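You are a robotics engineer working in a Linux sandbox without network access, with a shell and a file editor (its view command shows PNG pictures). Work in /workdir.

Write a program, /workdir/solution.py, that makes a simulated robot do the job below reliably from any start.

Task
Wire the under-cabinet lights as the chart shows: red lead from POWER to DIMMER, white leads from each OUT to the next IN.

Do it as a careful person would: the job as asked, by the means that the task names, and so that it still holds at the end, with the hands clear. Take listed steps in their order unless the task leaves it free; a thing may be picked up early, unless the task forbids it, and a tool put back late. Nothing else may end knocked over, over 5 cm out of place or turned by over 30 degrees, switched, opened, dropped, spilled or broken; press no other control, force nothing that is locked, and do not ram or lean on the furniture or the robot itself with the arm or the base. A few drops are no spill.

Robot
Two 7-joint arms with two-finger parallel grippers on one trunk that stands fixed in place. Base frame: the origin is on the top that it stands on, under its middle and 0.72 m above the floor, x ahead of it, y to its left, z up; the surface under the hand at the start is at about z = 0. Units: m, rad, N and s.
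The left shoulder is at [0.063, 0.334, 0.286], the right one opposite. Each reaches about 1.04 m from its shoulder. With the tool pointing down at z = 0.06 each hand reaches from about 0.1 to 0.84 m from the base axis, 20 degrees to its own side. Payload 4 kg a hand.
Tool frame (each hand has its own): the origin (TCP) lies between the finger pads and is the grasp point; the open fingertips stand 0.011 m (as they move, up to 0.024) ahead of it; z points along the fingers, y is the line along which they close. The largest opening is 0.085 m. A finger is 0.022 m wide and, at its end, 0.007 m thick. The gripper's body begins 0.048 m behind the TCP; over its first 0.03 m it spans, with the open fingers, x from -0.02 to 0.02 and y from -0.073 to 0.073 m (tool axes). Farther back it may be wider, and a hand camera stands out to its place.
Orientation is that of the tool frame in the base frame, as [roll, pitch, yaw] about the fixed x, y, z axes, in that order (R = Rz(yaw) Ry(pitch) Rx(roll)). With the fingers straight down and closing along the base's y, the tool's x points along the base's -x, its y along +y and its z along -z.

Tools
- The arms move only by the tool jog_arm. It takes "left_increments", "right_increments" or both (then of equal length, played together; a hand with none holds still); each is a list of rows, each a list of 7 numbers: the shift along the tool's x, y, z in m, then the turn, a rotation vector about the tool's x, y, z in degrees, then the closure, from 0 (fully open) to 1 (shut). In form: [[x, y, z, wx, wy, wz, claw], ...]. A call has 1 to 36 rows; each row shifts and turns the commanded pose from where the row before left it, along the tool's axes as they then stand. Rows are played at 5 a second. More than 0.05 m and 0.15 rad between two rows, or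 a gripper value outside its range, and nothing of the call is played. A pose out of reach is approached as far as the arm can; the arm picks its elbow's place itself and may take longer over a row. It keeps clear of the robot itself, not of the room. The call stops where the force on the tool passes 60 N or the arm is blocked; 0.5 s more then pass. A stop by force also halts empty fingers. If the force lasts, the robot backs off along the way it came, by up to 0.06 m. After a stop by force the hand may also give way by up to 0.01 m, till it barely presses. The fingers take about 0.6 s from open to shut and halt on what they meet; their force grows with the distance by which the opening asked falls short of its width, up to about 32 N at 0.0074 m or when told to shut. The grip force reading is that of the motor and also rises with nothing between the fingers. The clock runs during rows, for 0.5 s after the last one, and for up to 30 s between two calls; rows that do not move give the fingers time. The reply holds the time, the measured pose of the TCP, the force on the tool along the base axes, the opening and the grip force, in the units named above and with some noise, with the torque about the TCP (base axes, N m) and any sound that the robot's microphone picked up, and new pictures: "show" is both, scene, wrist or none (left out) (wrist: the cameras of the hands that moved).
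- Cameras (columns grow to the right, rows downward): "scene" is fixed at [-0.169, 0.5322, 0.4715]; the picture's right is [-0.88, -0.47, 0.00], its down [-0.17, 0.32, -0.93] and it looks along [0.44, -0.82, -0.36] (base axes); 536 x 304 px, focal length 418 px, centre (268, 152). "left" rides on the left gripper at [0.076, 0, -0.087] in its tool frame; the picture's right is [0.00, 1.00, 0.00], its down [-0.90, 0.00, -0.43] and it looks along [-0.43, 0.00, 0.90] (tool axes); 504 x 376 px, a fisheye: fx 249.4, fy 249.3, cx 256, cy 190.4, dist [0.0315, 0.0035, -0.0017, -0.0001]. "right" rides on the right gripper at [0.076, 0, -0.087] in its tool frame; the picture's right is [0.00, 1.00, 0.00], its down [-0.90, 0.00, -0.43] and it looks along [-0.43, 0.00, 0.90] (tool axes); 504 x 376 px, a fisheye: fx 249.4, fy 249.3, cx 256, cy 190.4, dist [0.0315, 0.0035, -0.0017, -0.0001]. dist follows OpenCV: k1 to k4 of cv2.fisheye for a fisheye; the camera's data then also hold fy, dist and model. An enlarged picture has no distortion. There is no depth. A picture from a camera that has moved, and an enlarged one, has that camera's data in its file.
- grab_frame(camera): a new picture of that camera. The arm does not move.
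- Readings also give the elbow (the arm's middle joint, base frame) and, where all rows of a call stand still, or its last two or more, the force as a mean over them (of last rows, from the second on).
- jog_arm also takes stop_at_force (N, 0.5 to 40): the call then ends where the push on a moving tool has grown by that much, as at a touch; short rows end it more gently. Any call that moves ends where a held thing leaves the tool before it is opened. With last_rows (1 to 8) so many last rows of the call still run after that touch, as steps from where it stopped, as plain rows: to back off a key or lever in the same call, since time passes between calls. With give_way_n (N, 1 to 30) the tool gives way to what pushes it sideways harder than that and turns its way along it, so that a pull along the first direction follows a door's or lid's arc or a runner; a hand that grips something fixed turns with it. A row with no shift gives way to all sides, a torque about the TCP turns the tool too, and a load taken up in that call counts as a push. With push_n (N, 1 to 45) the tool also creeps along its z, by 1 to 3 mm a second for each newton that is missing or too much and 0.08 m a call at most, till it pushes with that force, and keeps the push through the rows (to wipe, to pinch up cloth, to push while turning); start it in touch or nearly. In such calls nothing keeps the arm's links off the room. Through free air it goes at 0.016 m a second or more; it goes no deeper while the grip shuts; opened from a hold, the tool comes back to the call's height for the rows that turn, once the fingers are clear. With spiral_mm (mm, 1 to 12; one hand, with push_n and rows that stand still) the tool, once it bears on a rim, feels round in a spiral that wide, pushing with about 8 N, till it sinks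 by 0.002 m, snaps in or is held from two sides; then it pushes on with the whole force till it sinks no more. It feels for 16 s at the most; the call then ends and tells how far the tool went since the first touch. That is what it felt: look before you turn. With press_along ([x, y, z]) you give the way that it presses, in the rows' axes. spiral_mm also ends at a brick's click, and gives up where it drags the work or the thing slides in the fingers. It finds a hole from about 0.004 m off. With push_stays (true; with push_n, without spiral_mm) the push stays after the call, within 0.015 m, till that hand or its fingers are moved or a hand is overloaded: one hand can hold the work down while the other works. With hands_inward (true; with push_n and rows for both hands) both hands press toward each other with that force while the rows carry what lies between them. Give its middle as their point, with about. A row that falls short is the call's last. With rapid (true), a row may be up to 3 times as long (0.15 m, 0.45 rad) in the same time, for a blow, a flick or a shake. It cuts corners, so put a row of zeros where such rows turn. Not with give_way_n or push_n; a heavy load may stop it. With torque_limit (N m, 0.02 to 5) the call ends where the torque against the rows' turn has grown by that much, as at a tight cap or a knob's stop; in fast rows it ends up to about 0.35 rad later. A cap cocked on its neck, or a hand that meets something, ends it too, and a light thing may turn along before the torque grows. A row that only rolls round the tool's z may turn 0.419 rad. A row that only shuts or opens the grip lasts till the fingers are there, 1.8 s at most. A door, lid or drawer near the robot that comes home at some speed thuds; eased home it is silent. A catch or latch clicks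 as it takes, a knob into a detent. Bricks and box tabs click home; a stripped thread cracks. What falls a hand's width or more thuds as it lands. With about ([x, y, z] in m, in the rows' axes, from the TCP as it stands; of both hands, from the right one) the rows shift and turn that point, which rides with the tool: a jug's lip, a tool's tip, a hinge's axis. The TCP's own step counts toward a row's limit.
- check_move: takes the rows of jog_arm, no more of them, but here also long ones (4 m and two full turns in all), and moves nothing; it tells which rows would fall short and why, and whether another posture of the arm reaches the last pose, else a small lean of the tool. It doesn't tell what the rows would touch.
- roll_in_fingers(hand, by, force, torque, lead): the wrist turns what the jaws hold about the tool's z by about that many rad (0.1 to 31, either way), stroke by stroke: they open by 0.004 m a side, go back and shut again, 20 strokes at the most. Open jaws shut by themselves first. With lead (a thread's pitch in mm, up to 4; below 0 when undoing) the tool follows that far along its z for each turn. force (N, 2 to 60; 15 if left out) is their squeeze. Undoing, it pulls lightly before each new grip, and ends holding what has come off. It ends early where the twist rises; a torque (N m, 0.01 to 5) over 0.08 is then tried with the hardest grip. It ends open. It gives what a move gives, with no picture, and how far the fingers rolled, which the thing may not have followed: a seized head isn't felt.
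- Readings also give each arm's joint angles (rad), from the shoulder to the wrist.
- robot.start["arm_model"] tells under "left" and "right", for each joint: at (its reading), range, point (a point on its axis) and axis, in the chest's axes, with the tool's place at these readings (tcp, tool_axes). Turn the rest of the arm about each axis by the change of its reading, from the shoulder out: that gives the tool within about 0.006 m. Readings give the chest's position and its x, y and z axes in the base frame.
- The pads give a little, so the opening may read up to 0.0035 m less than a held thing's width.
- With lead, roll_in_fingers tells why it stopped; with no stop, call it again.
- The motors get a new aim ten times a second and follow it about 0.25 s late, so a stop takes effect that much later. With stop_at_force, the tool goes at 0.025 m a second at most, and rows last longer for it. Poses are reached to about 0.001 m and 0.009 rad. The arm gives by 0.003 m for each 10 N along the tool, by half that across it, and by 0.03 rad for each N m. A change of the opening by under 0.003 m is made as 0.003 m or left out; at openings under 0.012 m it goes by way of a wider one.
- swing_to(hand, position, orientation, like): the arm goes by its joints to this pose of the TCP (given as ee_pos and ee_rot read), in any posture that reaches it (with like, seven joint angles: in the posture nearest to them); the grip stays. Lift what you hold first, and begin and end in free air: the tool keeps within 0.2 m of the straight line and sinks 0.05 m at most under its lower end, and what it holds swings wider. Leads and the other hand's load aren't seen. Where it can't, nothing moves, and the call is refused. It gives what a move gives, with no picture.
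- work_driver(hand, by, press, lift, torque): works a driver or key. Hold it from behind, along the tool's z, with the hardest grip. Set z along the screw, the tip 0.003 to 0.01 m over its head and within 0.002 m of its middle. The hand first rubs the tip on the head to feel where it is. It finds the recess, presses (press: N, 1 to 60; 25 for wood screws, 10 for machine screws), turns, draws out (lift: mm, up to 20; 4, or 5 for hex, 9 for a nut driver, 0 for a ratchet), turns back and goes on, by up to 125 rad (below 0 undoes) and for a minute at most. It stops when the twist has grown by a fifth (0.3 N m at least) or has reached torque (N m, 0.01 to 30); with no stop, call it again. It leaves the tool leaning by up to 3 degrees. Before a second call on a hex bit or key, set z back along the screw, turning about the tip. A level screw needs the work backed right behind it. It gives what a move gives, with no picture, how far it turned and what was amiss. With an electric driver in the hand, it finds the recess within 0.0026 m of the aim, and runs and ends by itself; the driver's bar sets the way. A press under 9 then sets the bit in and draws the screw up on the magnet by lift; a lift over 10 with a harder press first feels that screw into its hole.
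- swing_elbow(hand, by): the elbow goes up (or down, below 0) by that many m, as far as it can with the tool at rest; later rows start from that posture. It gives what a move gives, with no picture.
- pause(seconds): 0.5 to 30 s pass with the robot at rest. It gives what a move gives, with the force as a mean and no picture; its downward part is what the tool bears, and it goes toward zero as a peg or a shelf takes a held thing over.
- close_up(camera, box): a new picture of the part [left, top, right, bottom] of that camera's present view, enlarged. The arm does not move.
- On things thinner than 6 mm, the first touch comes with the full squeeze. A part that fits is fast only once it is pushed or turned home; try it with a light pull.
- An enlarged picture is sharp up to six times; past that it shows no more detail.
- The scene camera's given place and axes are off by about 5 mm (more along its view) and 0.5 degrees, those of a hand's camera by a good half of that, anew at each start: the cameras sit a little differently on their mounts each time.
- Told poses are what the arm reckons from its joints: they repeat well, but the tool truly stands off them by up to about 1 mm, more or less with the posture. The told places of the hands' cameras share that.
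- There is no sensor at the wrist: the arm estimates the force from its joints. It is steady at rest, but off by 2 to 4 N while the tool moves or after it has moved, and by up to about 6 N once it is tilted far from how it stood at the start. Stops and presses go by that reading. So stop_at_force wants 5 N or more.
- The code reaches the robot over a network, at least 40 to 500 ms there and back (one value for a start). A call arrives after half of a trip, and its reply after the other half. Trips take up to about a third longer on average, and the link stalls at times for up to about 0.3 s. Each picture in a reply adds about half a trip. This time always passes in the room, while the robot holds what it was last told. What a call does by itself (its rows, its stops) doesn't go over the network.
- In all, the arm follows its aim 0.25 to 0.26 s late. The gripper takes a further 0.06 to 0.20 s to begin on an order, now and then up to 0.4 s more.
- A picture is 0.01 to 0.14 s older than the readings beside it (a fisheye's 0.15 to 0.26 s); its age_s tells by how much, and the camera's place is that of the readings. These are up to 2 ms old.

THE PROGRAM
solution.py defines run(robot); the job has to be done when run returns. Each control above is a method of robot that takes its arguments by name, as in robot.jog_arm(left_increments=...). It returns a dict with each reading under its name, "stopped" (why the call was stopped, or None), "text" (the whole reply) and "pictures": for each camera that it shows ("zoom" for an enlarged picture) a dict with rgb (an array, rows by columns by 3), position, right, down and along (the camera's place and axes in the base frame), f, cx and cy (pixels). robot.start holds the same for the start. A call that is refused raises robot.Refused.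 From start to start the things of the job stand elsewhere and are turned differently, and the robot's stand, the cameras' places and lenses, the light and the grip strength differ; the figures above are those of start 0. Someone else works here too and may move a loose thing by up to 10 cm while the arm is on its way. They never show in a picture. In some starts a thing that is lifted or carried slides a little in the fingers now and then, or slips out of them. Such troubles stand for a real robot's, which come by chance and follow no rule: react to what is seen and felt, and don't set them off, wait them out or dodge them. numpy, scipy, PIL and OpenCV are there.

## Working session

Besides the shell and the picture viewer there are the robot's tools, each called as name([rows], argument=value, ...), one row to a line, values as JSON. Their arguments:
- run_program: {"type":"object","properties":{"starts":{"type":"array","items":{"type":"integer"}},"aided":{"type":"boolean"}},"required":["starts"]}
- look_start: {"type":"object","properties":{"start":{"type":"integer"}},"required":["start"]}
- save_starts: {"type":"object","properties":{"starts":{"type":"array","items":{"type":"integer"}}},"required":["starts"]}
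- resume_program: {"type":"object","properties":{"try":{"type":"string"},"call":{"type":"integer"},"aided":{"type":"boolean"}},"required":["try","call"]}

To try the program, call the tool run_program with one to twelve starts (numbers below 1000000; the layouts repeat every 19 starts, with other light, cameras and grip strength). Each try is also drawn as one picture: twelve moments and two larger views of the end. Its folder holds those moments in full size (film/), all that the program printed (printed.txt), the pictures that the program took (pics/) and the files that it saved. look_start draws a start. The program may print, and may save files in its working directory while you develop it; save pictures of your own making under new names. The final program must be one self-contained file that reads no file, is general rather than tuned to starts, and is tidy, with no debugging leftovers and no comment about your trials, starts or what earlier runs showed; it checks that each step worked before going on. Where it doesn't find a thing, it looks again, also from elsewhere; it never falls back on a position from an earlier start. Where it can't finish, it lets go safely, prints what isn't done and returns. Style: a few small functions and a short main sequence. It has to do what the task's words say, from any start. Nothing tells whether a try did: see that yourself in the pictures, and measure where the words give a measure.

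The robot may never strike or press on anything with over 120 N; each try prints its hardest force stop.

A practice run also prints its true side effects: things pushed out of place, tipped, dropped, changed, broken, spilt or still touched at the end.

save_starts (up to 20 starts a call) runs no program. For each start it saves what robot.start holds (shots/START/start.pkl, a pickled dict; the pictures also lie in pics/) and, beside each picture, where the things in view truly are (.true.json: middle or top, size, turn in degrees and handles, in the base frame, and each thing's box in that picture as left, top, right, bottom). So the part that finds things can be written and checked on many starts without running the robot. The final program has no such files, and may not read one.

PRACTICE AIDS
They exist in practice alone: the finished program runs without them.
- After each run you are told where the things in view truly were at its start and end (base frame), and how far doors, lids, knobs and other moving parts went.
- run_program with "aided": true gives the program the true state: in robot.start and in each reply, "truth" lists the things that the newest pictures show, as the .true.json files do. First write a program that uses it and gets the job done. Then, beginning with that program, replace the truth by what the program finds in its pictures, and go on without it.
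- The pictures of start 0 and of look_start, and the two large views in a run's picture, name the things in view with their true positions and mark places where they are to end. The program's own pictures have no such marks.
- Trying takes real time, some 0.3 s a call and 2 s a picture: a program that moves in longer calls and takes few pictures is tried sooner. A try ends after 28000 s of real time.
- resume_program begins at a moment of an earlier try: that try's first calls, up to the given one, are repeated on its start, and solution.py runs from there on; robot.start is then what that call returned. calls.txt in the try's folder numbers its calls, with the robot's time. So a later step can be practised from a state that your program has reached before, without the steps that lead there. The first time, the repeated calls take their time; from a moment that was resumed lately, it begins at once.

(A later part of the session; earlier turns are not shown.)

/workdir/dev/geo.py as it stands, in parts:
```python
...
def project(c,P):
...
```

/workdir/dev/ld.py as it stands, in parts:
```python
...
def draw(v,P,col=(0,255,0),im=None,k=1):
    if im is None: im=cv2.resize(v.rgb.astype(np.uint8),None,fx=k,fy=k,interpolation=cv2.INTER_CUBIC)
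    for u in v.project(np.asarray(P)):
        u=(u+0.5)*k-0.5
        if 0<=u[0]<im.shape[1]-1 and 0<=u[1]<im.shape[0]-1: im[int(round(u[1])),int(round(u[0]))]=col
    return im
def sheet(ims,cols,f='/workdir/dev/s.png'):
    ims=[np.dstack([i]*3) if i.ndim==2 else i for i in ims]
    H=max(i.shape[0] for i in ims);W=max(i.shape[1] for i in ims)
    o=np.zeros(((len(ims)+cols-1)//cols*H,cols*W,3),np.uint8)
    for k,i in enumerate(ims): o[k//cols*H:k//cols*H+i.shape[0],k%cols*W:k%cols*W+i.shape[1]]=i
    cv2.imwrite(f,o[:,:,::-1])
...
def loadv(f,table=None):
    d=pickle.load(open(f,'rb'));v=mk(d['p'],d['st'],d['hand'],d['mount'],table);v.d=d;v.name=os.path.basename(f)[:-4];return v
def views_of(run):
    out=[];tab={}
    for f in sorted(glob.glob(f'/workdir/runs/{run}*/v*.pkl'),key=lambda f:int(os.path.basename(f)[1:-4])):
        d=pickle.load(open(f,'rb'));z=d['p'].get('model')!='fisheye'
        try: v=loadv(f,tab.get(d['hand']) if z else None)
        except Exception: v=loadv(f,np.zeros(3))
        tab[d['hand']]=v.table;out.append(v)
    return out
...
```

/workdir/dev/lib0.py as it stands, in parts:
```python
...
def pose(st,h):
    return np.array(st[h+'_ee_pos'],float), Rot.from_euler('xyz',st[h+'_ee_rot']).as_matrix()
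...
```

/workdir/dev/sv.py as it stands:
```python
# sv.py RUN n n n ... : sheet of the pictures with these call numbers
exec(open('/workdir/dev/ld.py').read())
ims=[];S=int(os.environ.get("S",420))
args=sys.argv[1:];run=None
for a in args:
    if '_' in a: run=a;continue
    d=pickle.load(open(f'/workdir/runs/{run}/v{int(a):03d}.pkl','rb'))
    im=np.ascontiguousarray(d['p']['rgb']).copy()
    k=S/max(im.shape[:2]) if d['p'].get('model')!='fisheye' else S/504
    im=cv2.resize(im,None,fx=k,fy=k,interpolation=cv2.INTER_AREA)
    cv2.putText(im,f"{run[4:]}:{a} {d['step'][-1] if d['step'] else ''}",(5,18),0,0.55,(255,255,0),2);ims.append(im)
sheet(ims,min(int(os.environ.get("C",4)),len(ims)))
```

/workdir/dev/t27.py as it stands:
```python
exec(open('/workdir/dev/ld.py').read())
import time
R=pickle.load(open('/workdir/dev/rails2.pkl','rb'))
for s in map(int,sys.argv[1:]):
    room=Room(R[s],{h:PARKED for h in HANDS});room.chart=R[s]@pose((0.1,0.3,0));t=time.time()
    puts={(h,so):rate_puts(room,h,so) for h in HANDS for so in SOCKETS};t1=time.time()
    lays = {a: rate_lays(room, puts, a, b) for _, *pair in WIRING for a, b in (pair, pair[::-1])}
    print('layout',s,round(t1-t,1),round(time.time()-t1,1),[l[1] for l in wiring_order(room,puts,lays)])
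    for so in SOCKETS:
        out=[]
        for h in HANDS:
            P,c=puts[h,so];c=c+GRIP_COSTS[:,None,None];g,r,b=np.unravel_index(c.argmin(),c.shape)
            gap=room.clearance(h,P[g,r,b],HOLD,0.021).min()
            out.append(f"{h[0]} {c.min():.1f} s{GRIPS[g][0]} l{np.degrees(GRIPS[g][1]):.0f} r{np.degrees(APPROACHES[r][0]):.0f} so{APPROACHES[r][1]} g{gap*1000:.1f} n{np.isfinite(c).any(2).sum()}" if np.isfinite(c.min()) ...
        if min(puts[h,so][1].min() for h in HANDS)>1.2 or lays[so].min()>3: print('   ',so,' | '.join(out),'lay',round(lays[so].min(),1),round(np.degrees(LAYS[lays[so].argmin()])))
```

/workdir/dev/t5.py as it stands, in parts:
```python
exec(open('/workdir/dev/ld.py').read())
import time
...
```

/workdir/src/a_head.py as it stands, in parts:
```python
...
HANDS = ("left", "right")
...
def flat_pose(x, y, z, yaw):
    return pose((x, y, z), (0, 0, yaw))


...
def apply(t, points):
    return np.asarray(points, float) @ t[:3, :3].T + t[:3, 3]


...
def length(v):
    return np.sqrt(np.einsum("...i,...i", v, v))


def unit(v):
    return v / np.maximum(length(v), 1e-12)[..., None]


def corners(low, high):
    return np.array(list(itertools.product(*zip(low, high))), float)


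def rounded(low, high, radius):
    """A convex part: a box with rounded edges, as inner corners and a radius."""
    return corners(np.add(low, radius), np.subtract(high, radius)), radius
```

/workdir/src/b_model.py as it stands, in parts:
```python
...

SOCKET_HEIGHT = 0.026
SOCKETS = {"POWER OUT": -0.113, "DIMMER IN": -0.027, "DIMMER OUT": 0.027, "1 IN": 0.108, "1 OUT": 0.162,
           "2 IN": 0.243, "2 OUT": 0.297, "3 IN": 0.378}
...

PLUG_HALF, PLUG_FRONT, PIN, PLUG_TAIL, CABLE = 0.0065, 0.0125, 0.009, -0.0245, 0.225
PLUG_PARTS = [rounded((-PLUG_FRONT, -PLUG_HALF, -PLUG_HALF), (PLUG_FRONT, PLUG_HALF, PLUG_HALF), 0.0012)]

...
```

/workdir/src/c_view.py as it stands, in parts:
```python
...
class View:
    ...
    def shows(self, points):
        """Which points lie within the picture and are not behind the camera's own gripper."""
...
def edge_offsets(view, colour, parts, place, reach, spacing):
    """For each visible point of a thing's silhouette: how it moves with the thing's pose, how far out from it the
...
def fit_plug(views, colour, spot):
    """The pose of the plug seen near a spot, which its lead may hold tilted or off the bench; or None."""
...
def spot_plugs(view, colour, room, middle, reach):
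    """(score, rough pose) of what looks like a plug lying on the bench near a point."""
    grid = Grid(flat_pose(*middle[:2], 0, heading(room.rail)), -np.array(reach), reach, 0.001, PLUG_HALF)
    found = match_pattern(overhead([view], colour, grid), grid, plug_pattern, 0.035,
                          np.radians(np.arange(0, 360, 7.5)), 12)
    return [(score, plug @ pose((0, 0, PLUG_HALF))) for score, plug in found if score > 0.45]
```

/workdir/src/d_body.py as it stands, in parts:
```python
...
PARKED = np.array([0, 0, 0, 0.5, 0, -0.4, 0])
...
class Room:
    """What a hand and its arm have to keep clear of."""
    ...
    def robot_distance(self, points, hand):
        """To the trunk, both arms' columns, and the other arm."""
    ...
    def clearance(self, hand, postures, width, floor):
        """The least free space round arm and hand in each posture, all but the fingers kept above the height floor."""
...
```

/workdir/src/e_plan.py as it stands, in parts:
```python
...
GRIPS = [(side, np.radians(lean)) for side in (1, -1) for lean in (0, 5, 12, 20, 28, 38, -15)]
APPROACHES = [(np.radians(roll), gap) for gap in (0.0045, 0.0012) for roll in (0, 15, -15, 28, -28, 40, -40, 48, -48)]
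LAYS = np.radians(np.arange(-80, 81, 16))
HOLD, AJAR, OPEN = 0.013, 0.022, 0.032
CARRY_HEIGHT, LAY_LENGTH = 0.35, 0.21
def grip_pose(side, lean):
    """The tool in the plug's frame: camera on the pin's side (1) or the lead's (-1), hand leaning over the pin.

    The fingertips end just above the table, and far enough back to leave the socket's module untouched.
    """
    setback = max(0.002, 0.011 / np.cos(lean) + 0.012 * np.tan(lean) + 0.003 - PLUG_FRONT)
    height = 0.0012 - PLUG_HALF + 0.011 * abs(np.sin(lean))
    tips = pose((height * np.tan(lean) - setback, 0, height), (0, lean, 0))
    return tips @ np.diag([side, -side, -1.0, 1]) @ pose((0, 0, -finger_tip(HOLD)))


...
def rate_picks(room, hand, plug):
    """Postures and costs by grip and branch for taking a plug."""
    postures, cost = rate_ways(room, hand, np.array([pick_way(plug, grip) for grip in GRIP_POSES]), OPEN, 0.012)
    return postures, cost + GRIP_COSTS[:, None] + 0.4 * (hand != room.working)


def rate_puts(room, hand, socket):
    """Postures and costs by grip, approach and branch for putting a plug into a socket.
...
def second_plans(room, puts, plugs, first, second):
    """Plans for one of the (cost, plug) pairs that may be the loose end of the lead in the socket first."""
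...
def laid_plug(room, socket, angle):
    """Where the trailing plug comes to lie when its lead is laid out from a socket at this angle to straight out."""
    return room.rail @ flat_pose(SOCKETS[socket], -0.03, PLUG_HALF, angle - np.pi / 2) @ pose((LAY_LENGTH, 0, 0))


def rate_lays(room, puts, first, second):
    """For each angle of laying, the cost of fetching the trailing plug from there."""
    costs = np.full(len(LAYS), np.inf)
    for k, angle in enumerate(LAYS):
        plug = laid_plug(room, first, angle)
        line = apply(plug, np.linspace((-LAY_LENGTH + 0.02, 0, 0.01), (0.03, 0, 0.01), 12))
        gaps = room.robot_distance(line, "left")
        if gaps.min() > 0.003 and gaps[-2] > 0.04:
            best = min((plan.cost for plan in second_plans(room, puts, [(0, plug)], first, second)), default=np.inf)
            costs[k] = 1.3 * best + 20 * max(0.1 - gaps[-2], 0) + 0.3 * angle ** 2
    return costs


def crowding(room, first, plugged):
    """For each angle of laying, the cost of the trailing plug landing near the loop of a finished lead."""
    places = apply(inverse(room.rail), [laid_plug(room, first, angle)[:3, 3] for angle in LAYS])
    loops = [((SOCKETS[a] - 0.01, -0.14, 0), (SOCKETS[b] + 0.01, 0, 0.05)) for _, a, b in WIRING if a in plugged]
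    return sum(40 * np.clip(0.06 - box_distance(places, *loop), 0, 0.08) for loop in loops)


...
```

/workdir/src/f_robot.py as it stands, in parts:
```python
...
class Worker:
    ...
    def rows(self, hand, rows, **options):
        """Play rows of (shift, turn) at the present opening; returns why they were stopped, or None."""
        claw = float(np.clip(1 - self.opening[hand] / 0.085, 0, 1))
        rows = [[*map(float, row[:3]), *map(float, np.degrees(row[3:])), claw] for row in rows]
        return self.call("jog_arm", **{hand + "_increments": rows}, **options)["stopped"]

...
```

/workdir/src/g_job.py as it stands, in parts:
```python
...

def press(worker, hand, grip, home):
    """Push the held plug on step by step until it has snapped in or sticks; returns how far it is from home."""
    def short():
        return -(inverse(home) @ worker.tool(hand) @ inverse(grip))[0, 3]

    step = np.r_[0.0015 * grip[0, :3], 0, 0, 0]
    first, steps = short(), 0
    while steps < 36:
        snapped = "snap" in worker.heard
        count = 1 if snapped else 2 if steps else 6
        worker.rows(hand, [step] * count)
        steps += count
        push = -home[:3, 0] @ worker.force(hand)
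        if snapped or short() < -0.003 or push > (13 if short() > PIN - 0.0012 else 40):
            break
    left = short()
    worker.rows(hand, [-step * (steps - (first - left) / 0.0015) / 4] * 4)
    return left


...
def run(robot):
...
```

```bash
cd /workdir && grep -n "" runs/030_start4/log.txt | sed -n '95,175p' | grep -v "fit plug" | cut -c1-250; C=4 S=400 python dev/sv.py 030_start2 76 79 100 103 030_start18 127 130 135 138
```

```text
95:>> let_go right
96:77 t159 jog r 2 {} [0.0566, 0.0945, 0.0441] [1.57, 0.66, -0.0, 1.92, -0.0, 0.57, -0.91] [0.5, -0.4, 1.3] 0.0216 
97:78 t160 jog r 4 {} [0.0577, 0.0947, 0.1143] [1.56, 0.52, -0.01, 1.86, 0.0, 0.76, -0.91] [0.9, 0.4, -0.2] 0.0216 
98:<< let_go None cpu 0.0
99:>> look_for_tail red POWER OUT 0
100:79 t162 swing r [0.0881, 0.027, 0.14] [1.58, 0.42, 0.03, 1.94, 0.08, 0.9, -1.24] dq 0.01 [0.4, 0.3, -0.4] 0.0216 
101:80 t164 swing r [0.0699, -0.064, 0.1905] [1.79, 0.13, 0.04, 2.17, 0.23, 0.95, -1.7] dq 0.01 [0.4, 2.4, -1.1] 0.0216 
102:81 t166 swing r [0.0325, -0.1142, 0.1966] [2.04, -0.03, 0.0, 2.34, 0.3, 0.91, -1.96] dq 0.1 [0.1, -0.3, 0.6] 0.0216 
103:83 grab_frame right
104:<< look_for_tail [[0.85 (u0.0730 v-0.1470 z0.0065 h-22 p-0)]] cpu 0.9
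105:>> best_plan
106:<< best_plan [1.8 left DIMMER IN side1 lean0 roll0 gap0.0045 plug(u0.0730 v-0.1470 z0.0065 h-22 p-0)] cpu 0.0
107:84 t169 swing r [0.0458, -0.016, 0.2516] [1.74, -0.08, -0.05, 2.18, 0.24, 0.82, -1.93] dq 0.06 [-1.9, 1.4, 0.9] 0.0216 
108:85 t172 swing r [0.2929, 0.1965, 0.5888] [1.2, -0.06, 0.01, 1.62, 0.16, 0.41, -1.6] dq 0.05 [-1.6, 0.5, -0.5] 0.0216 
109:86 t174 swing r [0.4943, -0.0368, 1.0251] [0.6, -0.03, 0.0, 1.06, 0.08, 0.01, -1.29] dq 0.18 [0.3, -0.8, 0.1] 0.0216 
110:87 t176 swing r [0.2418, -0.33, 1.2904] [0.0, 0.0, 0.0, 0.5, 0.0, -0.4, -0.98] dq 0.36 [0.9, 0.9, 0.3] 0.0216 
111:88 t179 swing l [0.5975, -0.175, 0.7459] [0.81, 0.29, 0.07, 1.11, 0.0, 0.17, -0.56] dq 0.05 [0.7, -0.8, -2.3] 0.0853 
112:89 t182 swing l [0.1086, -0.167, 0.1245] [1.48, 0.58, 0.0, 1.72, 0.01, 0.74, -0.24] dq 0.01 [0.7, 0.5, -1.0] 0.0853 
113:90 t183 swing l [0.0688, -0.131, 0.0949] [1.55, 0.61, 0.0, 1.76, 0.0, 0.77, -0.25] dq 0.03 [-2.0, 0.6, -1.3] 0.0853 
114:91 t186 jog l 2 {} [0.0685, -0.1304, 0.0948] [1.52, 0.61, -0.03, 1.76, 0.03, 0.76, -0.28] [-1.8, 0.5, -1.4] 0.0317 
115:>> measure_plug left red
116:93 grab_frame left
117:94 close_up left
118:95 t188 jog l 3 {} [0.0246, -0.1422, 0.0948] [1.62, 0.63, -0.03, 1.72, 0.03, 0.79, -0.37] [0.4, -0.7, -1.4] 0.0317 
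119:97 close_up left
120:98 t190 jog l 3 {} [0.0687, -0.1311, 0.0945] [1.52, 0.61, -0.04, 1.76, 0.03, 0.76, -0.28] [-0.8, -0.8, -0.7] 0.0317 
127:<< measure_plug (u0.0742 v-0.1467 z0.0094 h-18 p14) cpu 0.2
128:>> best_plan
129:<< best_plan [1.6 left DIMMER IN side1 lean-15 roll28 gap0.0045 plug(u0.0742 v-0.1467 z0.0094 h-18 p14)] cpu 0.0
130:99 t191 swing l [0.0681, -0.1298, 0.1009] [1.56, 0.59, 0.0, 1.78, 0.01, 0.75, -0.35] dq 0.02 [0.8, -0.3, -0.9] 0.0317 
131:>> measure_plug left red
132:101 grab_frame left
133:102 close_up left
134:103 t194 jog l 3 {} [0.0259, -0.1447, 0.101] [1.64, 0.62, -0.01, 1.72, 0.03, 0.78, -0.45] [2.5, 0.0, -1.0] 0.0317 
135:105 close_up left
136:106 t197 jog l 3 {} [0.0678, -0.1302, 0.1004] [1.54, 0.59, -0.02, 1.78, 0.03, 0.75, -0.37] [-0.6, -0.5, -1.7] 0.0317 
143:<< measure_plug (u0.0743 v-0.1467 z0.0092 h-18 p13) cpu 0.2
144:>> take [1.6 left DIMMER IN side1 lean-15 roll28 gap0.0045 plug(u0.0743 v-0.1467 z0.0092 h-18 p13)]
145:107 t198 jog l 3 {} [0.0678, -0.1298, 0.0467] [1.54, 0.68, -0.02, 1.84, 0.04, 0.58, -0.37] [-0.2, 0.4, -0.3] 0.0317 
146:108 t200 jog l 4 {'stop_at_force': 10} [0.0691, -0.1307, 0.0311] [1.56, 0.72, -0.01, 1.85, 0.05, 0.54, -0.38] [1.2, 0.7, -1.0] 0.0317 
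147:109 t202 jog l 2 {} [0.0701, -0.1305, 0.0312] [1.55, 0.72, -0.01, 1.85, 0.05, 0.54, -0.38] [0.5, 0.5, -1.1] 0.0127 
148:110 t203 jog l 4 {} [0.0595, -0.1071, 0.0963] [1.57, 0.55, -0.02, 1.88, 0.05, 0.67, -0.4] [0.1, -0.7, -1.2] 0.0127 
149:<< take [-0.0071  0.      0.0209 -3.1108  0.0004 -0.4119] cpu 0.0
150:111 t209 swing l [0.123, 0.0247, 0.1039] [1.39, 0.7, 0.0, 1.74, 0.02, 1.25, -2.0] dq 0.01 [-0.8, 0.3, -1.2] 0.0133 
151:>> plug_in [1.6 left DIMMER IN side1 lean-15 roll28 gap0.0045 plug(u0.0743 v-0.1467 z0.0092 h-18 p13)]
152:112 t210 jog l 3 {} [0.1024, 0.0089, 0.0644] [1.44, 0.79, 0.0, 1.72, -0.0, 1.18, -2.03] [0.8, 1.4, -1.6] 0.0133 
153:113 t211 jog l 4 {'stop_at_force': 10} [0.1027, 0.0085, 0.0446] [1.44, 0.83, 0.0, 1.72, -0.01, 1.14, -2.02] [0.2, 2.2, 1.3] 0.0133 
154:114 t212 jog l 1 {} [0.1028, 0.0083, 0.0446] [1.44, 0.84, 0.0, 1.71, -0.01, 1.15, -2.02] [0.6, 2.2, 1.1] 0.0133 
155:   press from [-13.7  -0.4   0.4   2.1  -2.7   0.9]
156:   press 131 -7.2:3 -7.1:7 -6.8:12 -5.9:17 -5.8:22 -5.4:26 -4.9:30 -4.8:34 -4.8:36 -5.0:35 -5.0:36 -4.8:37 -4.7:38 -4.6:39 -4.6:1 -4.6:5 -46.8:-2 end [-46.8  -0.9   4.8 -12.8  83.    4.5] [ 2.2  0.7 -0.8]
157:132 t233 jog l 11 {} [0.1034, 0.0097, 0.0446] [1.44, 0.83, 0.01, 1.72, -0.01, 1.14, -2.02] [0.7, 0.5, -0.6] 0.0127 stops so far: 1
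158:!! plug_in the plug did not snap in
159:>> give_back [1.6 left DIMMER IN side1 lean-15 roll28 gap0.0045 plug(u0.0743 v-0.1467 z0.0092 h-18 p13)]
160:133 t234 jog l 4 {} [0.1224, 0.0241, 0.1051] [1.4, 0.7, 0.03, 1.74, 0.01, 1.26, -1.98] [1.0, 0.0, 0.1] 0.0127 stops so far: 1
161:134 t240 swing l [0.0606, -0.1082, 0.0971] [1.57, 0.56, 0.0, 1.86, 0.01, 0.7, -0.37] dq 0.04 [1.1, -0.8, -1.8] 0.0133 stops so far: 1
162:135 t243 jog l 14 {'stop_at_force': 10} [0.0693, -0.1307, 0.0328] [1.54, 0.71, -0.02, 1.85, 0.06, 0.54, -0.38] [0.1, 1.0, -0.8] 0.0133 stops so far: 1
163:<< give_back None cpu 0.0
164:>> let_go left
165:136 t244 jog l 2 {} [0.0692, -0.1308, 0.0329] [1.54, 0.71, -0.02, 1.85, 0.06, 0.54, -0.38] [0.2, 0.9, -0.6] 0.0216 stops so far: 1
166:137 t246 jog l 4 {} [0.0678, -0.128, 0.1039] [1.53, 0.57, -0.04, 1.81, 0.05, 0.72, -0.38] [0.3, -0.4, -2.6] 0.0216 stops so far: 1
167:<< let_go None cpu 0.0
168:>> look_for_tail red POWER OUT 1
169:138 t250 swing l [0.0709, -0.1242, 0.1537] [1.54, 0.49, -0.02, 1.74, 0.03, 0.88, 1.06] dq 0.05 [-0.6, -0.9, -1.1] 0.0216 stops so far: 1
170:139 t255 swing l [0.0688, -0.1136, 0.2036] [1.55, 0.42, 0.0, 1.68, 0.0, 1.04, 2.49] dq 0.05 [-0.9, 0.6, -1.6] 0.0216 stops so far: 1
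171:141 grab_frame left
172:<< look_for_tail [[0.92 (u0.0590 v-0.1380 z0.0065 h-15 p-0)]] cpu 0.7
173:>> best_plan
174:<< best_plan [2.4 left DIMMER IN side1 lean0 roll0 gap0.0045 plug(u0.0590 v-0.1380 z0.0065 h-15 p-0)] cpu 0.0
175:142 t262 swing l [0.0681, -0.1181, 0.1488] [1.54, 0.5, -0.02, 1.75, 0.01, 0.89, 1.04] dq 0.02 [0.3, 0.7, -1.1] 0.0216 stops so far: 1
```

View /workdir/dev/s.png

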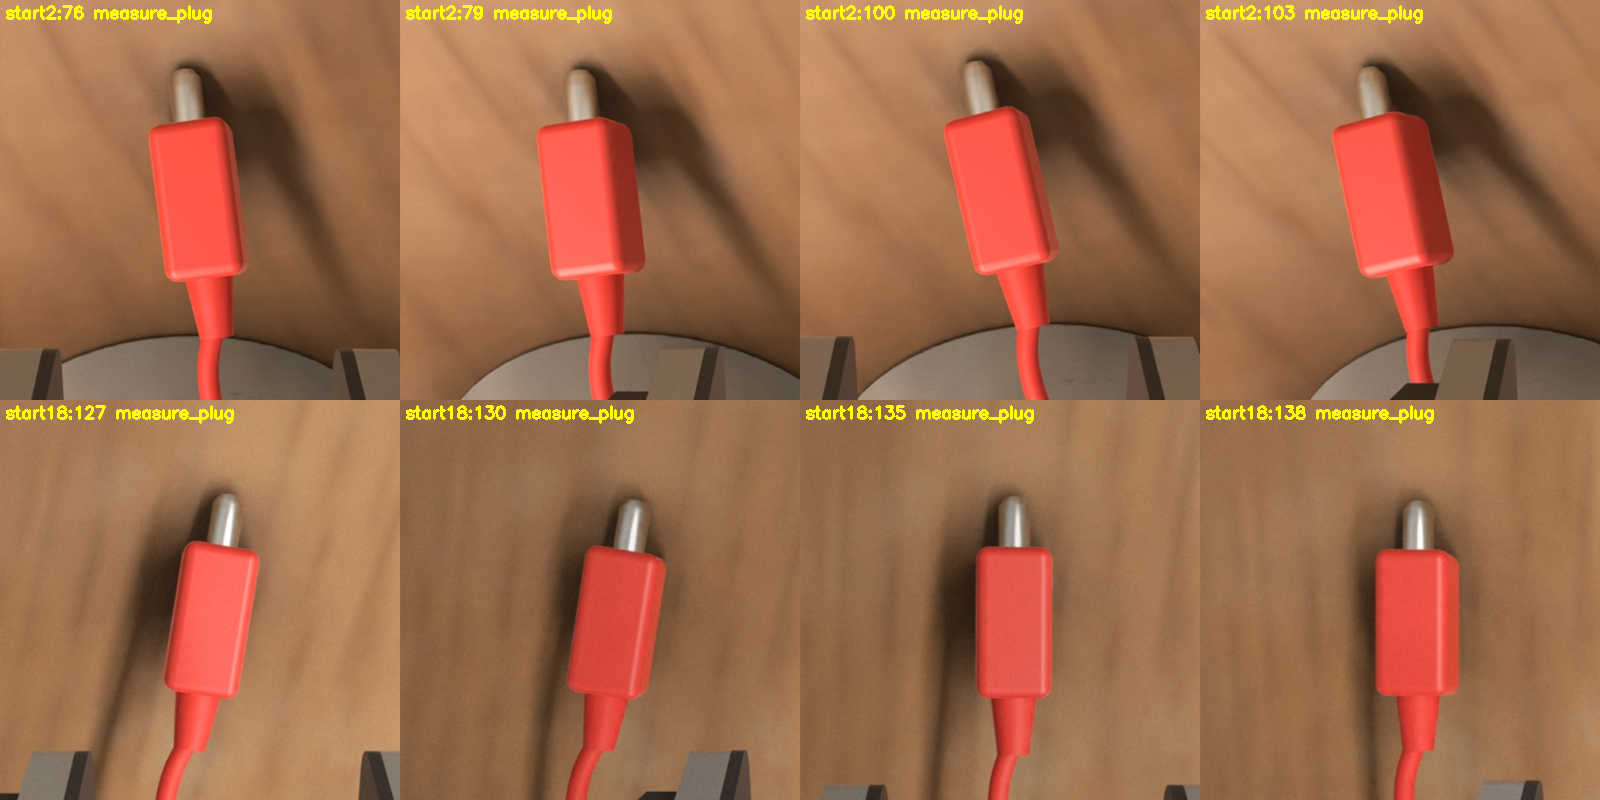

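```bash
cd /workdir && cat > dev/t29.py <<'EOF'
exec(open('/workdir/dev/ld.py').read())
def pairs(run):
    vs=views_of(run);out=[]
    for a,b,c in zip(vs,vs[1:],vs[2:]):
        if a.fisheye is not None and b.fisheye is None and c.fisheye is None:
            room=Room(a.d['rail'],{h:PARKED for h in HANDS})
            ray=b.camera[:3,2];mid=b.eye+ray*(0.0065-b.eye[2])/ray[2]
            best=[]
            for col in('red','white'):
                best+=[(length(p[:3,3]-mid),col,p) for sc,p in spot_plugs(a,col,room,mid,(0.07,0.07)) if length(p[:3,3]-mid)<0.01][:1]
            if best: _,col,p=min(best,key=lambda x:x[0]);out.append((run[4:]+':'+b.name,col,[b,c],p))
    return out
if __name__=='__main__':
  P=sum((pairs(r) for r in('030_start0','030_start4','030_start2','030_start18')),[])
  for name,col,vs,spot in P:
    g=fit_plug(vs,col,spot)
    # joint fit with length, width, height, radius
    def res(x):
        parts=[rounded((-x[6],-x[7],-x[7]),(x[6],x[7],x[7]),0.0014)]
        return parts,g@pose(x[:3],x[3:6])
    x=np.r_[np.zeros(6),0.013,0.0065]
    for it in range(8):
        parts,T=res(x)
        E=np.vstack([edge_offsets(v,col,parts,T,0.001,0.0012) for v in vs])
        J=np.column_stack([E[:,:6],np.abs(E[:,0]),np.abs(E[:,1])+np.abs(E[:,2])])
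        w=(E[:,7]>0.12)/(1+(E[:,6]/(0.0005 if it<3 else 0.00015))**2)**2
        d=np.linalg.solve(J.T*w@J+1e-9*np.eye(8),J.T*w@E[:,6]);x+=d
    parts,T=res(x)
    print(name,col,'was z%.1f p%.1f'%(g[2,3]*1e3,-57.3*np.arcsin(g[2,0])),'| L %.2f W %.2f z %.1f pitch %.1f roll %.1f med %.3f'%(2e3*x[6],2e3*x[7],T[2,3]*1e3,-57.3*np.arcsin(T[2,0]),57.3*T[2,1],1e3*np.median(np.abs(E[:,6]))))
EOF
python dev/t29.py
```

```text
start0:v134 white was z6.5 p0.0 | L 25.59 W 12.70 z 6.6 pitch 0.9 roll -1.2 med 0.057
start0:v172 white was z6.5 p-0.0 | L 25.57 W 12.90 z 6.8 pitch -0.2 roll -1.0 med 0.043
start0:v249 white was z6.5 p0.0 | L 25.66 W 12.74 z 6.3 pitch 0.3 roll -0.9 med 0.049
start0:v323 white was z6.5 p-0.0 | L 25.69 W 12.80 z 6.1 pitch 0.2 roll -0.7 med 0.050
start4:v094 red was z9.4 p13.7 | L 26.07 W 12.80 z 9.9 pitch 19.9 roll -0.9 med 0.039
start4:v102 red was z9.2 p12.5 | L 25.90 W 12.87 z 9.8 pitch 19.2 roll -0.6 med 0.038
start4:v147 red was z11.5 p27.7 | L 25.73 W 12.85 z 12.4 pitch 27.9 roll 0.3 med 0.052
start4:v155 red was z11.6 p25.6 | L 25.65 W 12.91 z 11.7 pitch 24.7 roll -0.0 med 0.082
start4:v190 white was z6.5 p0.0 | L 25.65 W 13.08 z 5.2 pitch -0.2 roll 2.1 med 0.025
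start4:v227 white was z6.5 p-0.0 | L 25.63 W 12.99 z 5.9 pitch 0.6 roll 1.0 med 0.043
start4:v259 white was z6.5 p0.0 | L 25.87 W 12.75 z 5.4 pitch -0.2 roll -1.8 med 0.074
start4:v293 white was z6.5 p0.0 | L 25.57 W 13.01 z 5.0 pitch -0.4 roll -0.8 med 0.040
start4:v325 white was z6.5 p-0.0 | L 25.82 W 13.10 z 4.7 pitch 0.2 roll -1.2 med 0.045
start4:v359 white was z6.5 p-0.0 | L 25.70 W 12.97 z 5.1 pitch -0.3 roll -0.8 med 0.019
start2:v076 red was z15.6 p39.8 | L 25.98 W 12.45 z 16.2 pitch 39.1 roll -4.8 med 0.043
start2:v087 red was z15.3 p39.4 | L 25.99 W 12.89 z 16.2 pitch 40.2 roll -0.4 med 0.044
start2:v100 red was z15.4 p31.4 | L 25.97 W 12.61 z 16.0 pitch 39.8 roll -2.7 med 0.044
start2:v111 red was z15.6 p39.7 | L 25.93 W 12.51 z 16.3 pitch 39.8 roll -3.4 med 0.049
start18:v054 red was z6.5 p0.0 | L 25.40 W 12.89 z 6.7 pitch -1.0 roll 0.7 med 0.039
```

```bash
cd /workdir && python - <<'EOF'
p='src/b_model.py';s=open(p).read()
s=s.replace("SOCKET_HEIGHT = 0.026","SOCKET_HEIGHT = 0.0254").replace("0.0065, 0.0125, 0.009, -0.0245, 0.225","0.0065, 0.0129, 0.0093, -0.0245, 0.225").replace("PLUG_HALF, PLUG_HALF), 0.0012)]","PLUG_HALF, PLUG_HALF), 0.0015)]")
open(p,'w').write(s)
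p='src/e_plan.py';s=open(p).read()
s=s.replace("for gap in (0.0045, 0.0012)","for gap in (0.004, 0.0006)").replace("setback = max(0.002, ","setback = max(0.0015, ")
open(p,'w').write(s)
p='src/g_job.py';s=open(p).read()
s=s.replace("PIN - 0.0012","ON_RIM").replace('''def press(worker''','''ON_RIM = 0.0075  # a plug that sticks farther than this from home has missed the hole


def press(worker''')
s=s.replace('''        worker.rows(hand, [step] * count)
        steps += count''','''        if worker.rows(hand, [step] * count):
            return short()
        steps += count''').replace("else 40):","else 36):")
open(p,'w').write(s)
EOF
cat > dev/t30.py <<'EOF'
__name__='x';exec(open('/workdir/dev/t29.py').read())
for run in ('030_start4','030_start2','030_start18'):
  vs=views_of(run)
  room=Room(vs[-1].d['rail'],{h:PARKED for h in HANDS});room.chart=vs[-1].d['chart']
  for name,col,v,spot in pairs(run):
    g=fit_plug(v,col,spot);print(name,'z%.1f p%.1f'%(g[2,3]*1e3,-57.3*np.arcsin(g[2,0])))
  if run!='030_start4':
    g=room.rail@(flat_pose(-0.21,-0.093,0.016,np.radians(167))@pose(turn=(0,0.7,0)) if run[-2]=='t' else flat_pose(0.075,-0.122,0.0105,0.08)@pose(turn=(0,0.4,0)))
    for h in HANDS:
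        P,c=rate_picks(room,h,g);print(h,c.min(1).round(1),'put',rate_puts(room,h,'POWER OUT' if run[-2]=='t' else 'DIMMER IN')[1].min((1,2)).round(1))
        for k in (0,6):
            cl=room.clearance(h,P[k],OPEN,0.012);b=cl.min(1).argmax();print('   ',k,cl[b],P[k,b,0].round(2),P[k,b,2].round(2))
EOF
python dev/t30.py
```

```text
start4:v094 z9.6 p20.6
start4:v102 z9.6 p20.1
start4:v147 z12.0 p27.6
start4:v155 z11.5 p24.2
start4:v190 z6.5 p0.0
start4:v227 z6.5 p-0.0
start4:v259 z6.5 p0.0
start4:v293 z6.5 p0.0
start4:v325 z6.5 p-0.0
start4:v359 z6.5 p-0.0
start2:v076 z16.1 p39.4
start2:v087 z16.0 p39.1
start2:v100 z16.0 p39.6
start2:v111 z16.1 p39.1
left [inf inf inf inf inf inf inf inf inf inf inf inf inf inf] put [0.3 0.4 0.4 0.5 0.5 inf inf 0.7 0.5 0.4 0.6 0.6 inf inf]
    0 [-1. -1. -1. -1.] [-0.94  0.4   0.    3.14 -0.92  0.39  0.5 ] [ 1.5   2.08  0.    3.14 -2.78  2.74  0.5 ]
    6 [-1. -1. -1. -1.] [ 1.62  0.28  0.    3.   -3.07  0.57  0.02] [ 1.65  1.19  0.    3.11 -3.11  1.6   0.06]
right [inf inf inf inf inf inf inf inf inf inf inf inf inf inf] put [0.3 0.4 0.4 0.5 0.5 inf inf inf 0.8 0.4 0.6 0.7 inf inf]
    0 [-0.1282 -0.1285 -0.1055 -0.0914] [ 1.56  1.16 -0.    0.84 -0.09  1.83 -0.12] [ 1.57  1.14 -0.    1.11 -0.09  1.59 -0.11]
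    6 [-0.0694 -0.0525 -0.0398 -0.0207] [ 1.3   0.94 -0.56  1.28  0.31  1.46 -0.43] [ 1.29  0.99 -0.55  1.44  0.35  1.26 -0.47]
start18:v054 z6.5 p0.0
left [inf inf inf inf inf inf inf inf inf inf inf inf inf inf] put [0.3 0.3 0.4 0.4 0.4 0.4 0.4 0.3 0.3 0.4 0.4 0.6 0.7 0.4]
    0 [-0.1047 -0.0899 -0.0786 -0.056 ] [ 1.79  1.02  0.53  1.1  -0.45  1.54  0.1 ] [ 1.82  1.06  0.52  1.26 -0.49  1.36  0.15]
    6 [-0.007  -0.0015  0.0026  0.0255] [ 1.77  0.74  0.29  1.52 -0.25  1.06 -0.02] [ 1.76  0.83  0.27  1.6  -0.29  0.89  0.02]
right [inf inf inf inf inf inf inf inf inf inf inf inf inf inf] put [0.3 0.3 0.3 0.4 0.4 0.4 inf 0.3 0.3 0.4 0.5 0.6 0.7 inf]
    0 [-1. -1. -1. -1.] [ 1.38  0.4  -0.    3.14 -2.93  0.78  0.21] [ 1.54  1.17 -0.    3.14 -3.05  1.56  0.21]
    6 [-1. -1. -1. -1.] [ 1.66  0.09 -0.    2.73 -0.08  0.19 -2.96] [ 1.67  0.56 -0.    2.83 -3.11  0.39  0.06]
```

```bash
cd /workdir && python - <<'EOF'
p='src/e_plan.py';s=open(p).read()
a=s.index('def rate_lays');b=s.index('def crowding')
s=s[:a]+'''def rate_lays(room, puts, first, second):
    """For each angle of laying, the cost of the lead's bow touching the robot and of fetching the trailing plug."""
    costs = np.full(len(LAYS), np.inf)
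    for k, angle in enumerate(LAYS):
        plug = laid_plug(room, first, angle)
        starts = apply(plug, (-LAY_LENGTH + 0.02, 0, 0)), apply(room.rail, (SOCKETS[first], -0.07, 0.01))
        straight, bowed = room.robot_distance(np.linspace(starts, apply(plug, (0.03, 0, 0)), 12), "left").T
        if straight.min() > 0.003 and straight[-2] > 0.04:
            best = min((plan.cost for plan in second_plans(room, puts, [(0, plug)], first, second)), default=np.inf)
            costs[k] = (1.3 * best + 20 * max(0.1 - straight[-2], 0) + 0.3 * angle ** 2
                        + 60 * max(0.015 - bowed[1:].min(), 0))
    return costs


'''+s[b:]
open(p,'w').write(s)
s=open('dev/t27.py').read().replace("or lays[so].min()>3:","or lays[so].min()>3 or so[:3]=='POW' or so=='DIMMER IN':");open('dev/t27.py','w').write(s)
EOF
python dev/t27.py 2 18 4 13 | cut -c1-150; grep -A8 MARK runs/030_start[04]/log.txt | grep "MARK\|grab" | cut -c1-100
```

```text
layout 2 3.6 1.7 ['POWER OUT', '1 OUT', '2 OUT', 'DIMMER OUT']
    POWER OUT l 0.3 s1 l0 r0 so0.004 g2.9 n46 | r 0.3 s1 l0 r0 so0.004 g2.9 n40 lay 1.5 48
    DIMMER IN l 0.3 s1 l0 r0 so0.004 g3.1 n92 | r 0.4 s1 l5 r0 so0.004 g2.9 n64 lay 1.8 0
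    1 OUT l 0.5 s1 l5 r-15 so0.004 g2.1 n47 | r 1.0 s1 l38 r0 so0.004 g1.8 n20 lay inf -80
    2 IN l - | r 1.4 s1 l0 r40 so0.004 g0.1 n6 lay 4.9 -80
layout 18 3.7 1.8 ['POWER OUT', '2 OUT', '1 OUT', 'DIMMER OUT']
    POWER OUT l 0.3 s1 l0 r0 so0.004 g2.9 n39 | r 0.3 s1 l0 r0 so0.004 g2.9 n52 lay 1.5 64
    DIMMER IN l 0.3 s1 l0 r0 so0.004 g3.1 n90 | r 0.3 s1 l0 r0 so0.004 g3.1 n70 lay 1.5 -64
    3 IN l 0.8 s1 l12 r-28 so0.004 g1.9 n18 | r 0.7 s1 l12 r15 so0.004 g1.5 n48 lay 3.5 48
layout 4 4.7 3.2 ['POWER OUT', '2 OUT', 'DIMMER OUT', '1 OUT']
    POWER OUT l 0.5 s1 l5 r15 so0.004 g2.1 n8 | r 0.3 s1 l0 r0 so0.004 g2.5 n35 lay 1.7 -48
    DIMMER IN l 0.3 s1 l0 r0 so0.004 g2.3 n72 | r 0.3 s1 l5 r0 so0.004 g2.9 n78 lay 2.4 -80
layout 13 3.8 2.0 ['POWER OUT', '2 OUT', '1 OUT', 'DIMMER OUT']
    POWER OUT l 0.3 s1 l0 r0 so0.004 g2.9 n43 | r 0.3 s1 l0 r0 so0.004 g2.9 n56 lay 1.5 64
    DIMMER IN l 0.3 s1 l0 r0 so0.004 g3.1 n93 | r 0.3 s1 l0 r0 so0.004 g3.1 n81 lay 1.5 -64
    3 IN l 0.6 s1 l5 r-15 so0.004 g2.1 n32 | r 0.6 s1 l12 r15 so0.004 g1.5 n60 lay 3.3 32
runs/030_start0/log.txt:MARK ['POWER OUT', 'DIMMER IN'] 105
runs/030_start0/log.txt-110 grab_frame right
runs/030_start0/log.txt-114 grab_frame right
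runs/030_start0/log.txt:MARK ['1 OUT', '2 IN'] 195
runs/030_start0/log.txt-198 grab_frame left
runs/030_start0/log.txt-202 grab_frame left
runs/030_start0/log.txt:MARK ['2 OUT', '3 IN'] 270
runs/030_start0/log.txt-275 grab_frame right
runs/030_start4/log.txt:MARK ['POWER OUT', 'DIMMER IN'] 175
runs/030_start4/log.txt-181 grab_frame left
```

```bash
cd /workdir && C=3 S=560 python dev/sv.py 030_start0 110 198 275 030_start4 181 030_start18 123 030_start2 71 2>&1 | tail -1; ls runs/030_start18 | tr '\n' ' '
```

```text
FileNotFoundError: [Errno 2] No such file or directory: '/workdir/runs/030_start18/v123.pkl'
calls.txt film.png log.txt printed.txt solution.py v004.pkl v006.pkl v009.pkl v012.pkl v022.pkl v025.pkl v028.pkl v031.pkl v034.pkl v041.pkl v044.pkl v048.pkl v053.pkl v054.pkl v057.pkl v087.pkl v100.pkl v101.pkl v104.pkl v109.pkl v113.pkl v114.pkl v117.pkl v122.pkl v126.pkl v127.pkl v130.pkl v134.pkl v135.pkl v138.pkl v142.pkl v145.pkl v146.pkl v149.pkl 
```

View /workdir/dev/s.png

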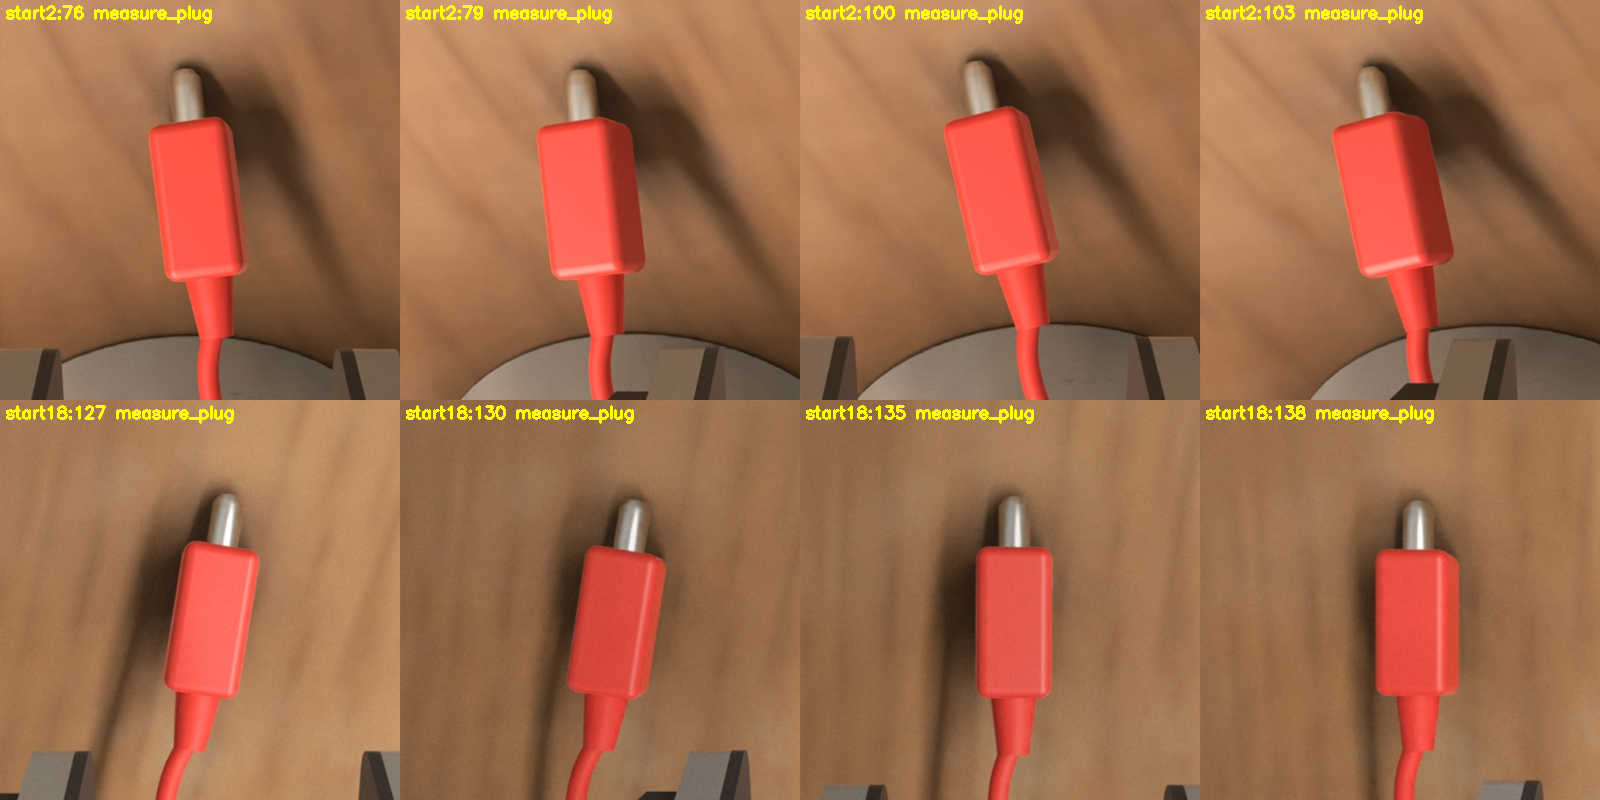

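```bash
cd /workdir && C=3 S=560 python dev/sv.py 030_start0 110 198 275 030_start4 181 030_start18 122 030_start2 95 2>&1 | tail -1
```

```text
(no output)
```

View /workdir/dev/s.png

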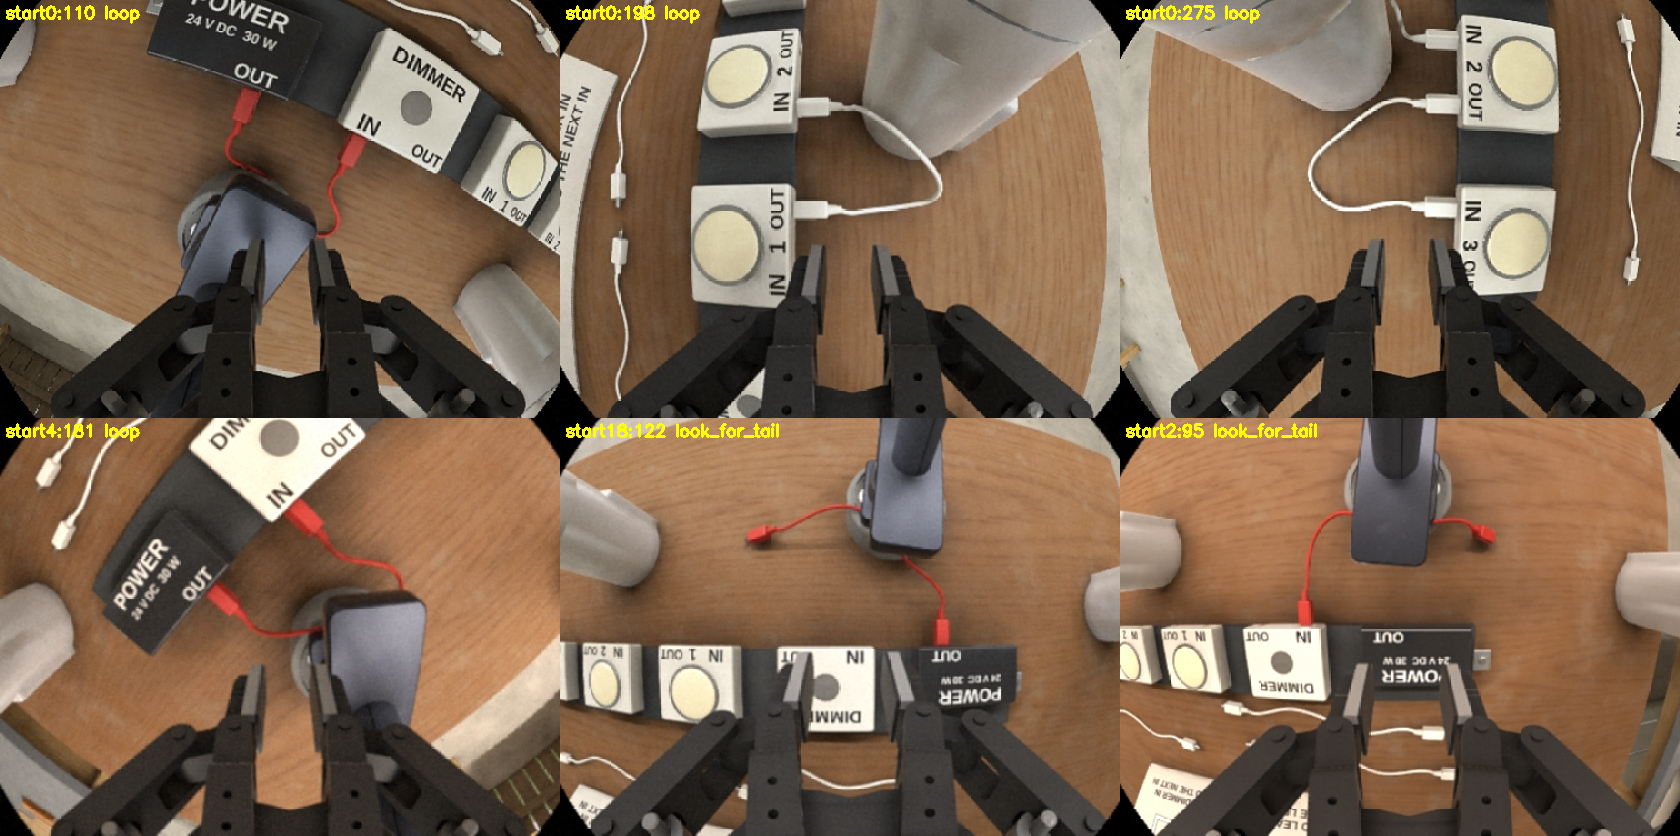

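```bash
cd /workdir && cat > dev/t31.py <<'EOF'
exec(open('/workdir/dev/ld.py').read())
import json
a=np.linspace(0,2*np.pi,120)
def circ(cx,r,z): return np.c_[cx+r*np.cos(a),r*np.sin(a),0*a+z]
def boxe(lo,hi):
    C=corners(lo,hi);return np.vstack([np.linspace(p,q,40) for p in C for q in C if (p!=q).sum()==1])
ims=[]
cands=[]
for f in glob.glob('/workdir/runs/0[23]*_start*/v*.pkl'):
    if not any(k in f for k in('030_','026_start1[38]','020_start4','020_start0')): continue
    d=pickle.load(open(f,'rb'))
    if d['p'].get('model')!='fisheye': continue
    e=np.array(d['p']['position']);al=np.array(d['p']['along'])
    r=np.array([0.02,0,0.05])-e
    if length(r)<0.33 and al@unit(r)>0.75: cands.append((abs(unit(r)[2]),f))
cands.sort()
for _,f in cands:
    v=loadv(f)
    if not v.shows(np.array([[0.03,0,0.01],[0.03,0,0.09]])).all(): continue
    k=3;im=draw(v,circ(0,0.05,0.0),k=k);draw(v,circ(0,0.05,0.035),(255,255,0),im,k);draw(v,boxe((-0.12,-0.032,0.07),(0.062,0.032,0.105)),(0,255,255),im,k)
    c=(v.project(np.array([0.02,0,0.05]))*k).astype(int);im=np.pad(im,((300,300),(300,300),(0,0)))
    ims.append(np.ascontiguousarray(im[c[1]+40:c[1]+560,c[0]+40:c[0]+560]));print(f[-20:],v.eye)
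    if len(ims)==3: break
sheet(ims,3)
EOF
python dev/t31.py
```

```text
/030_start0/v074.pkl [-0.0802 -0.1209  0.3037]
/020_start4/v121.pkl [ 0.1214 -0.1101  0.2896]
/030_start4/v354.pkl [ 0.0231 -0.1519  0.2995]
```

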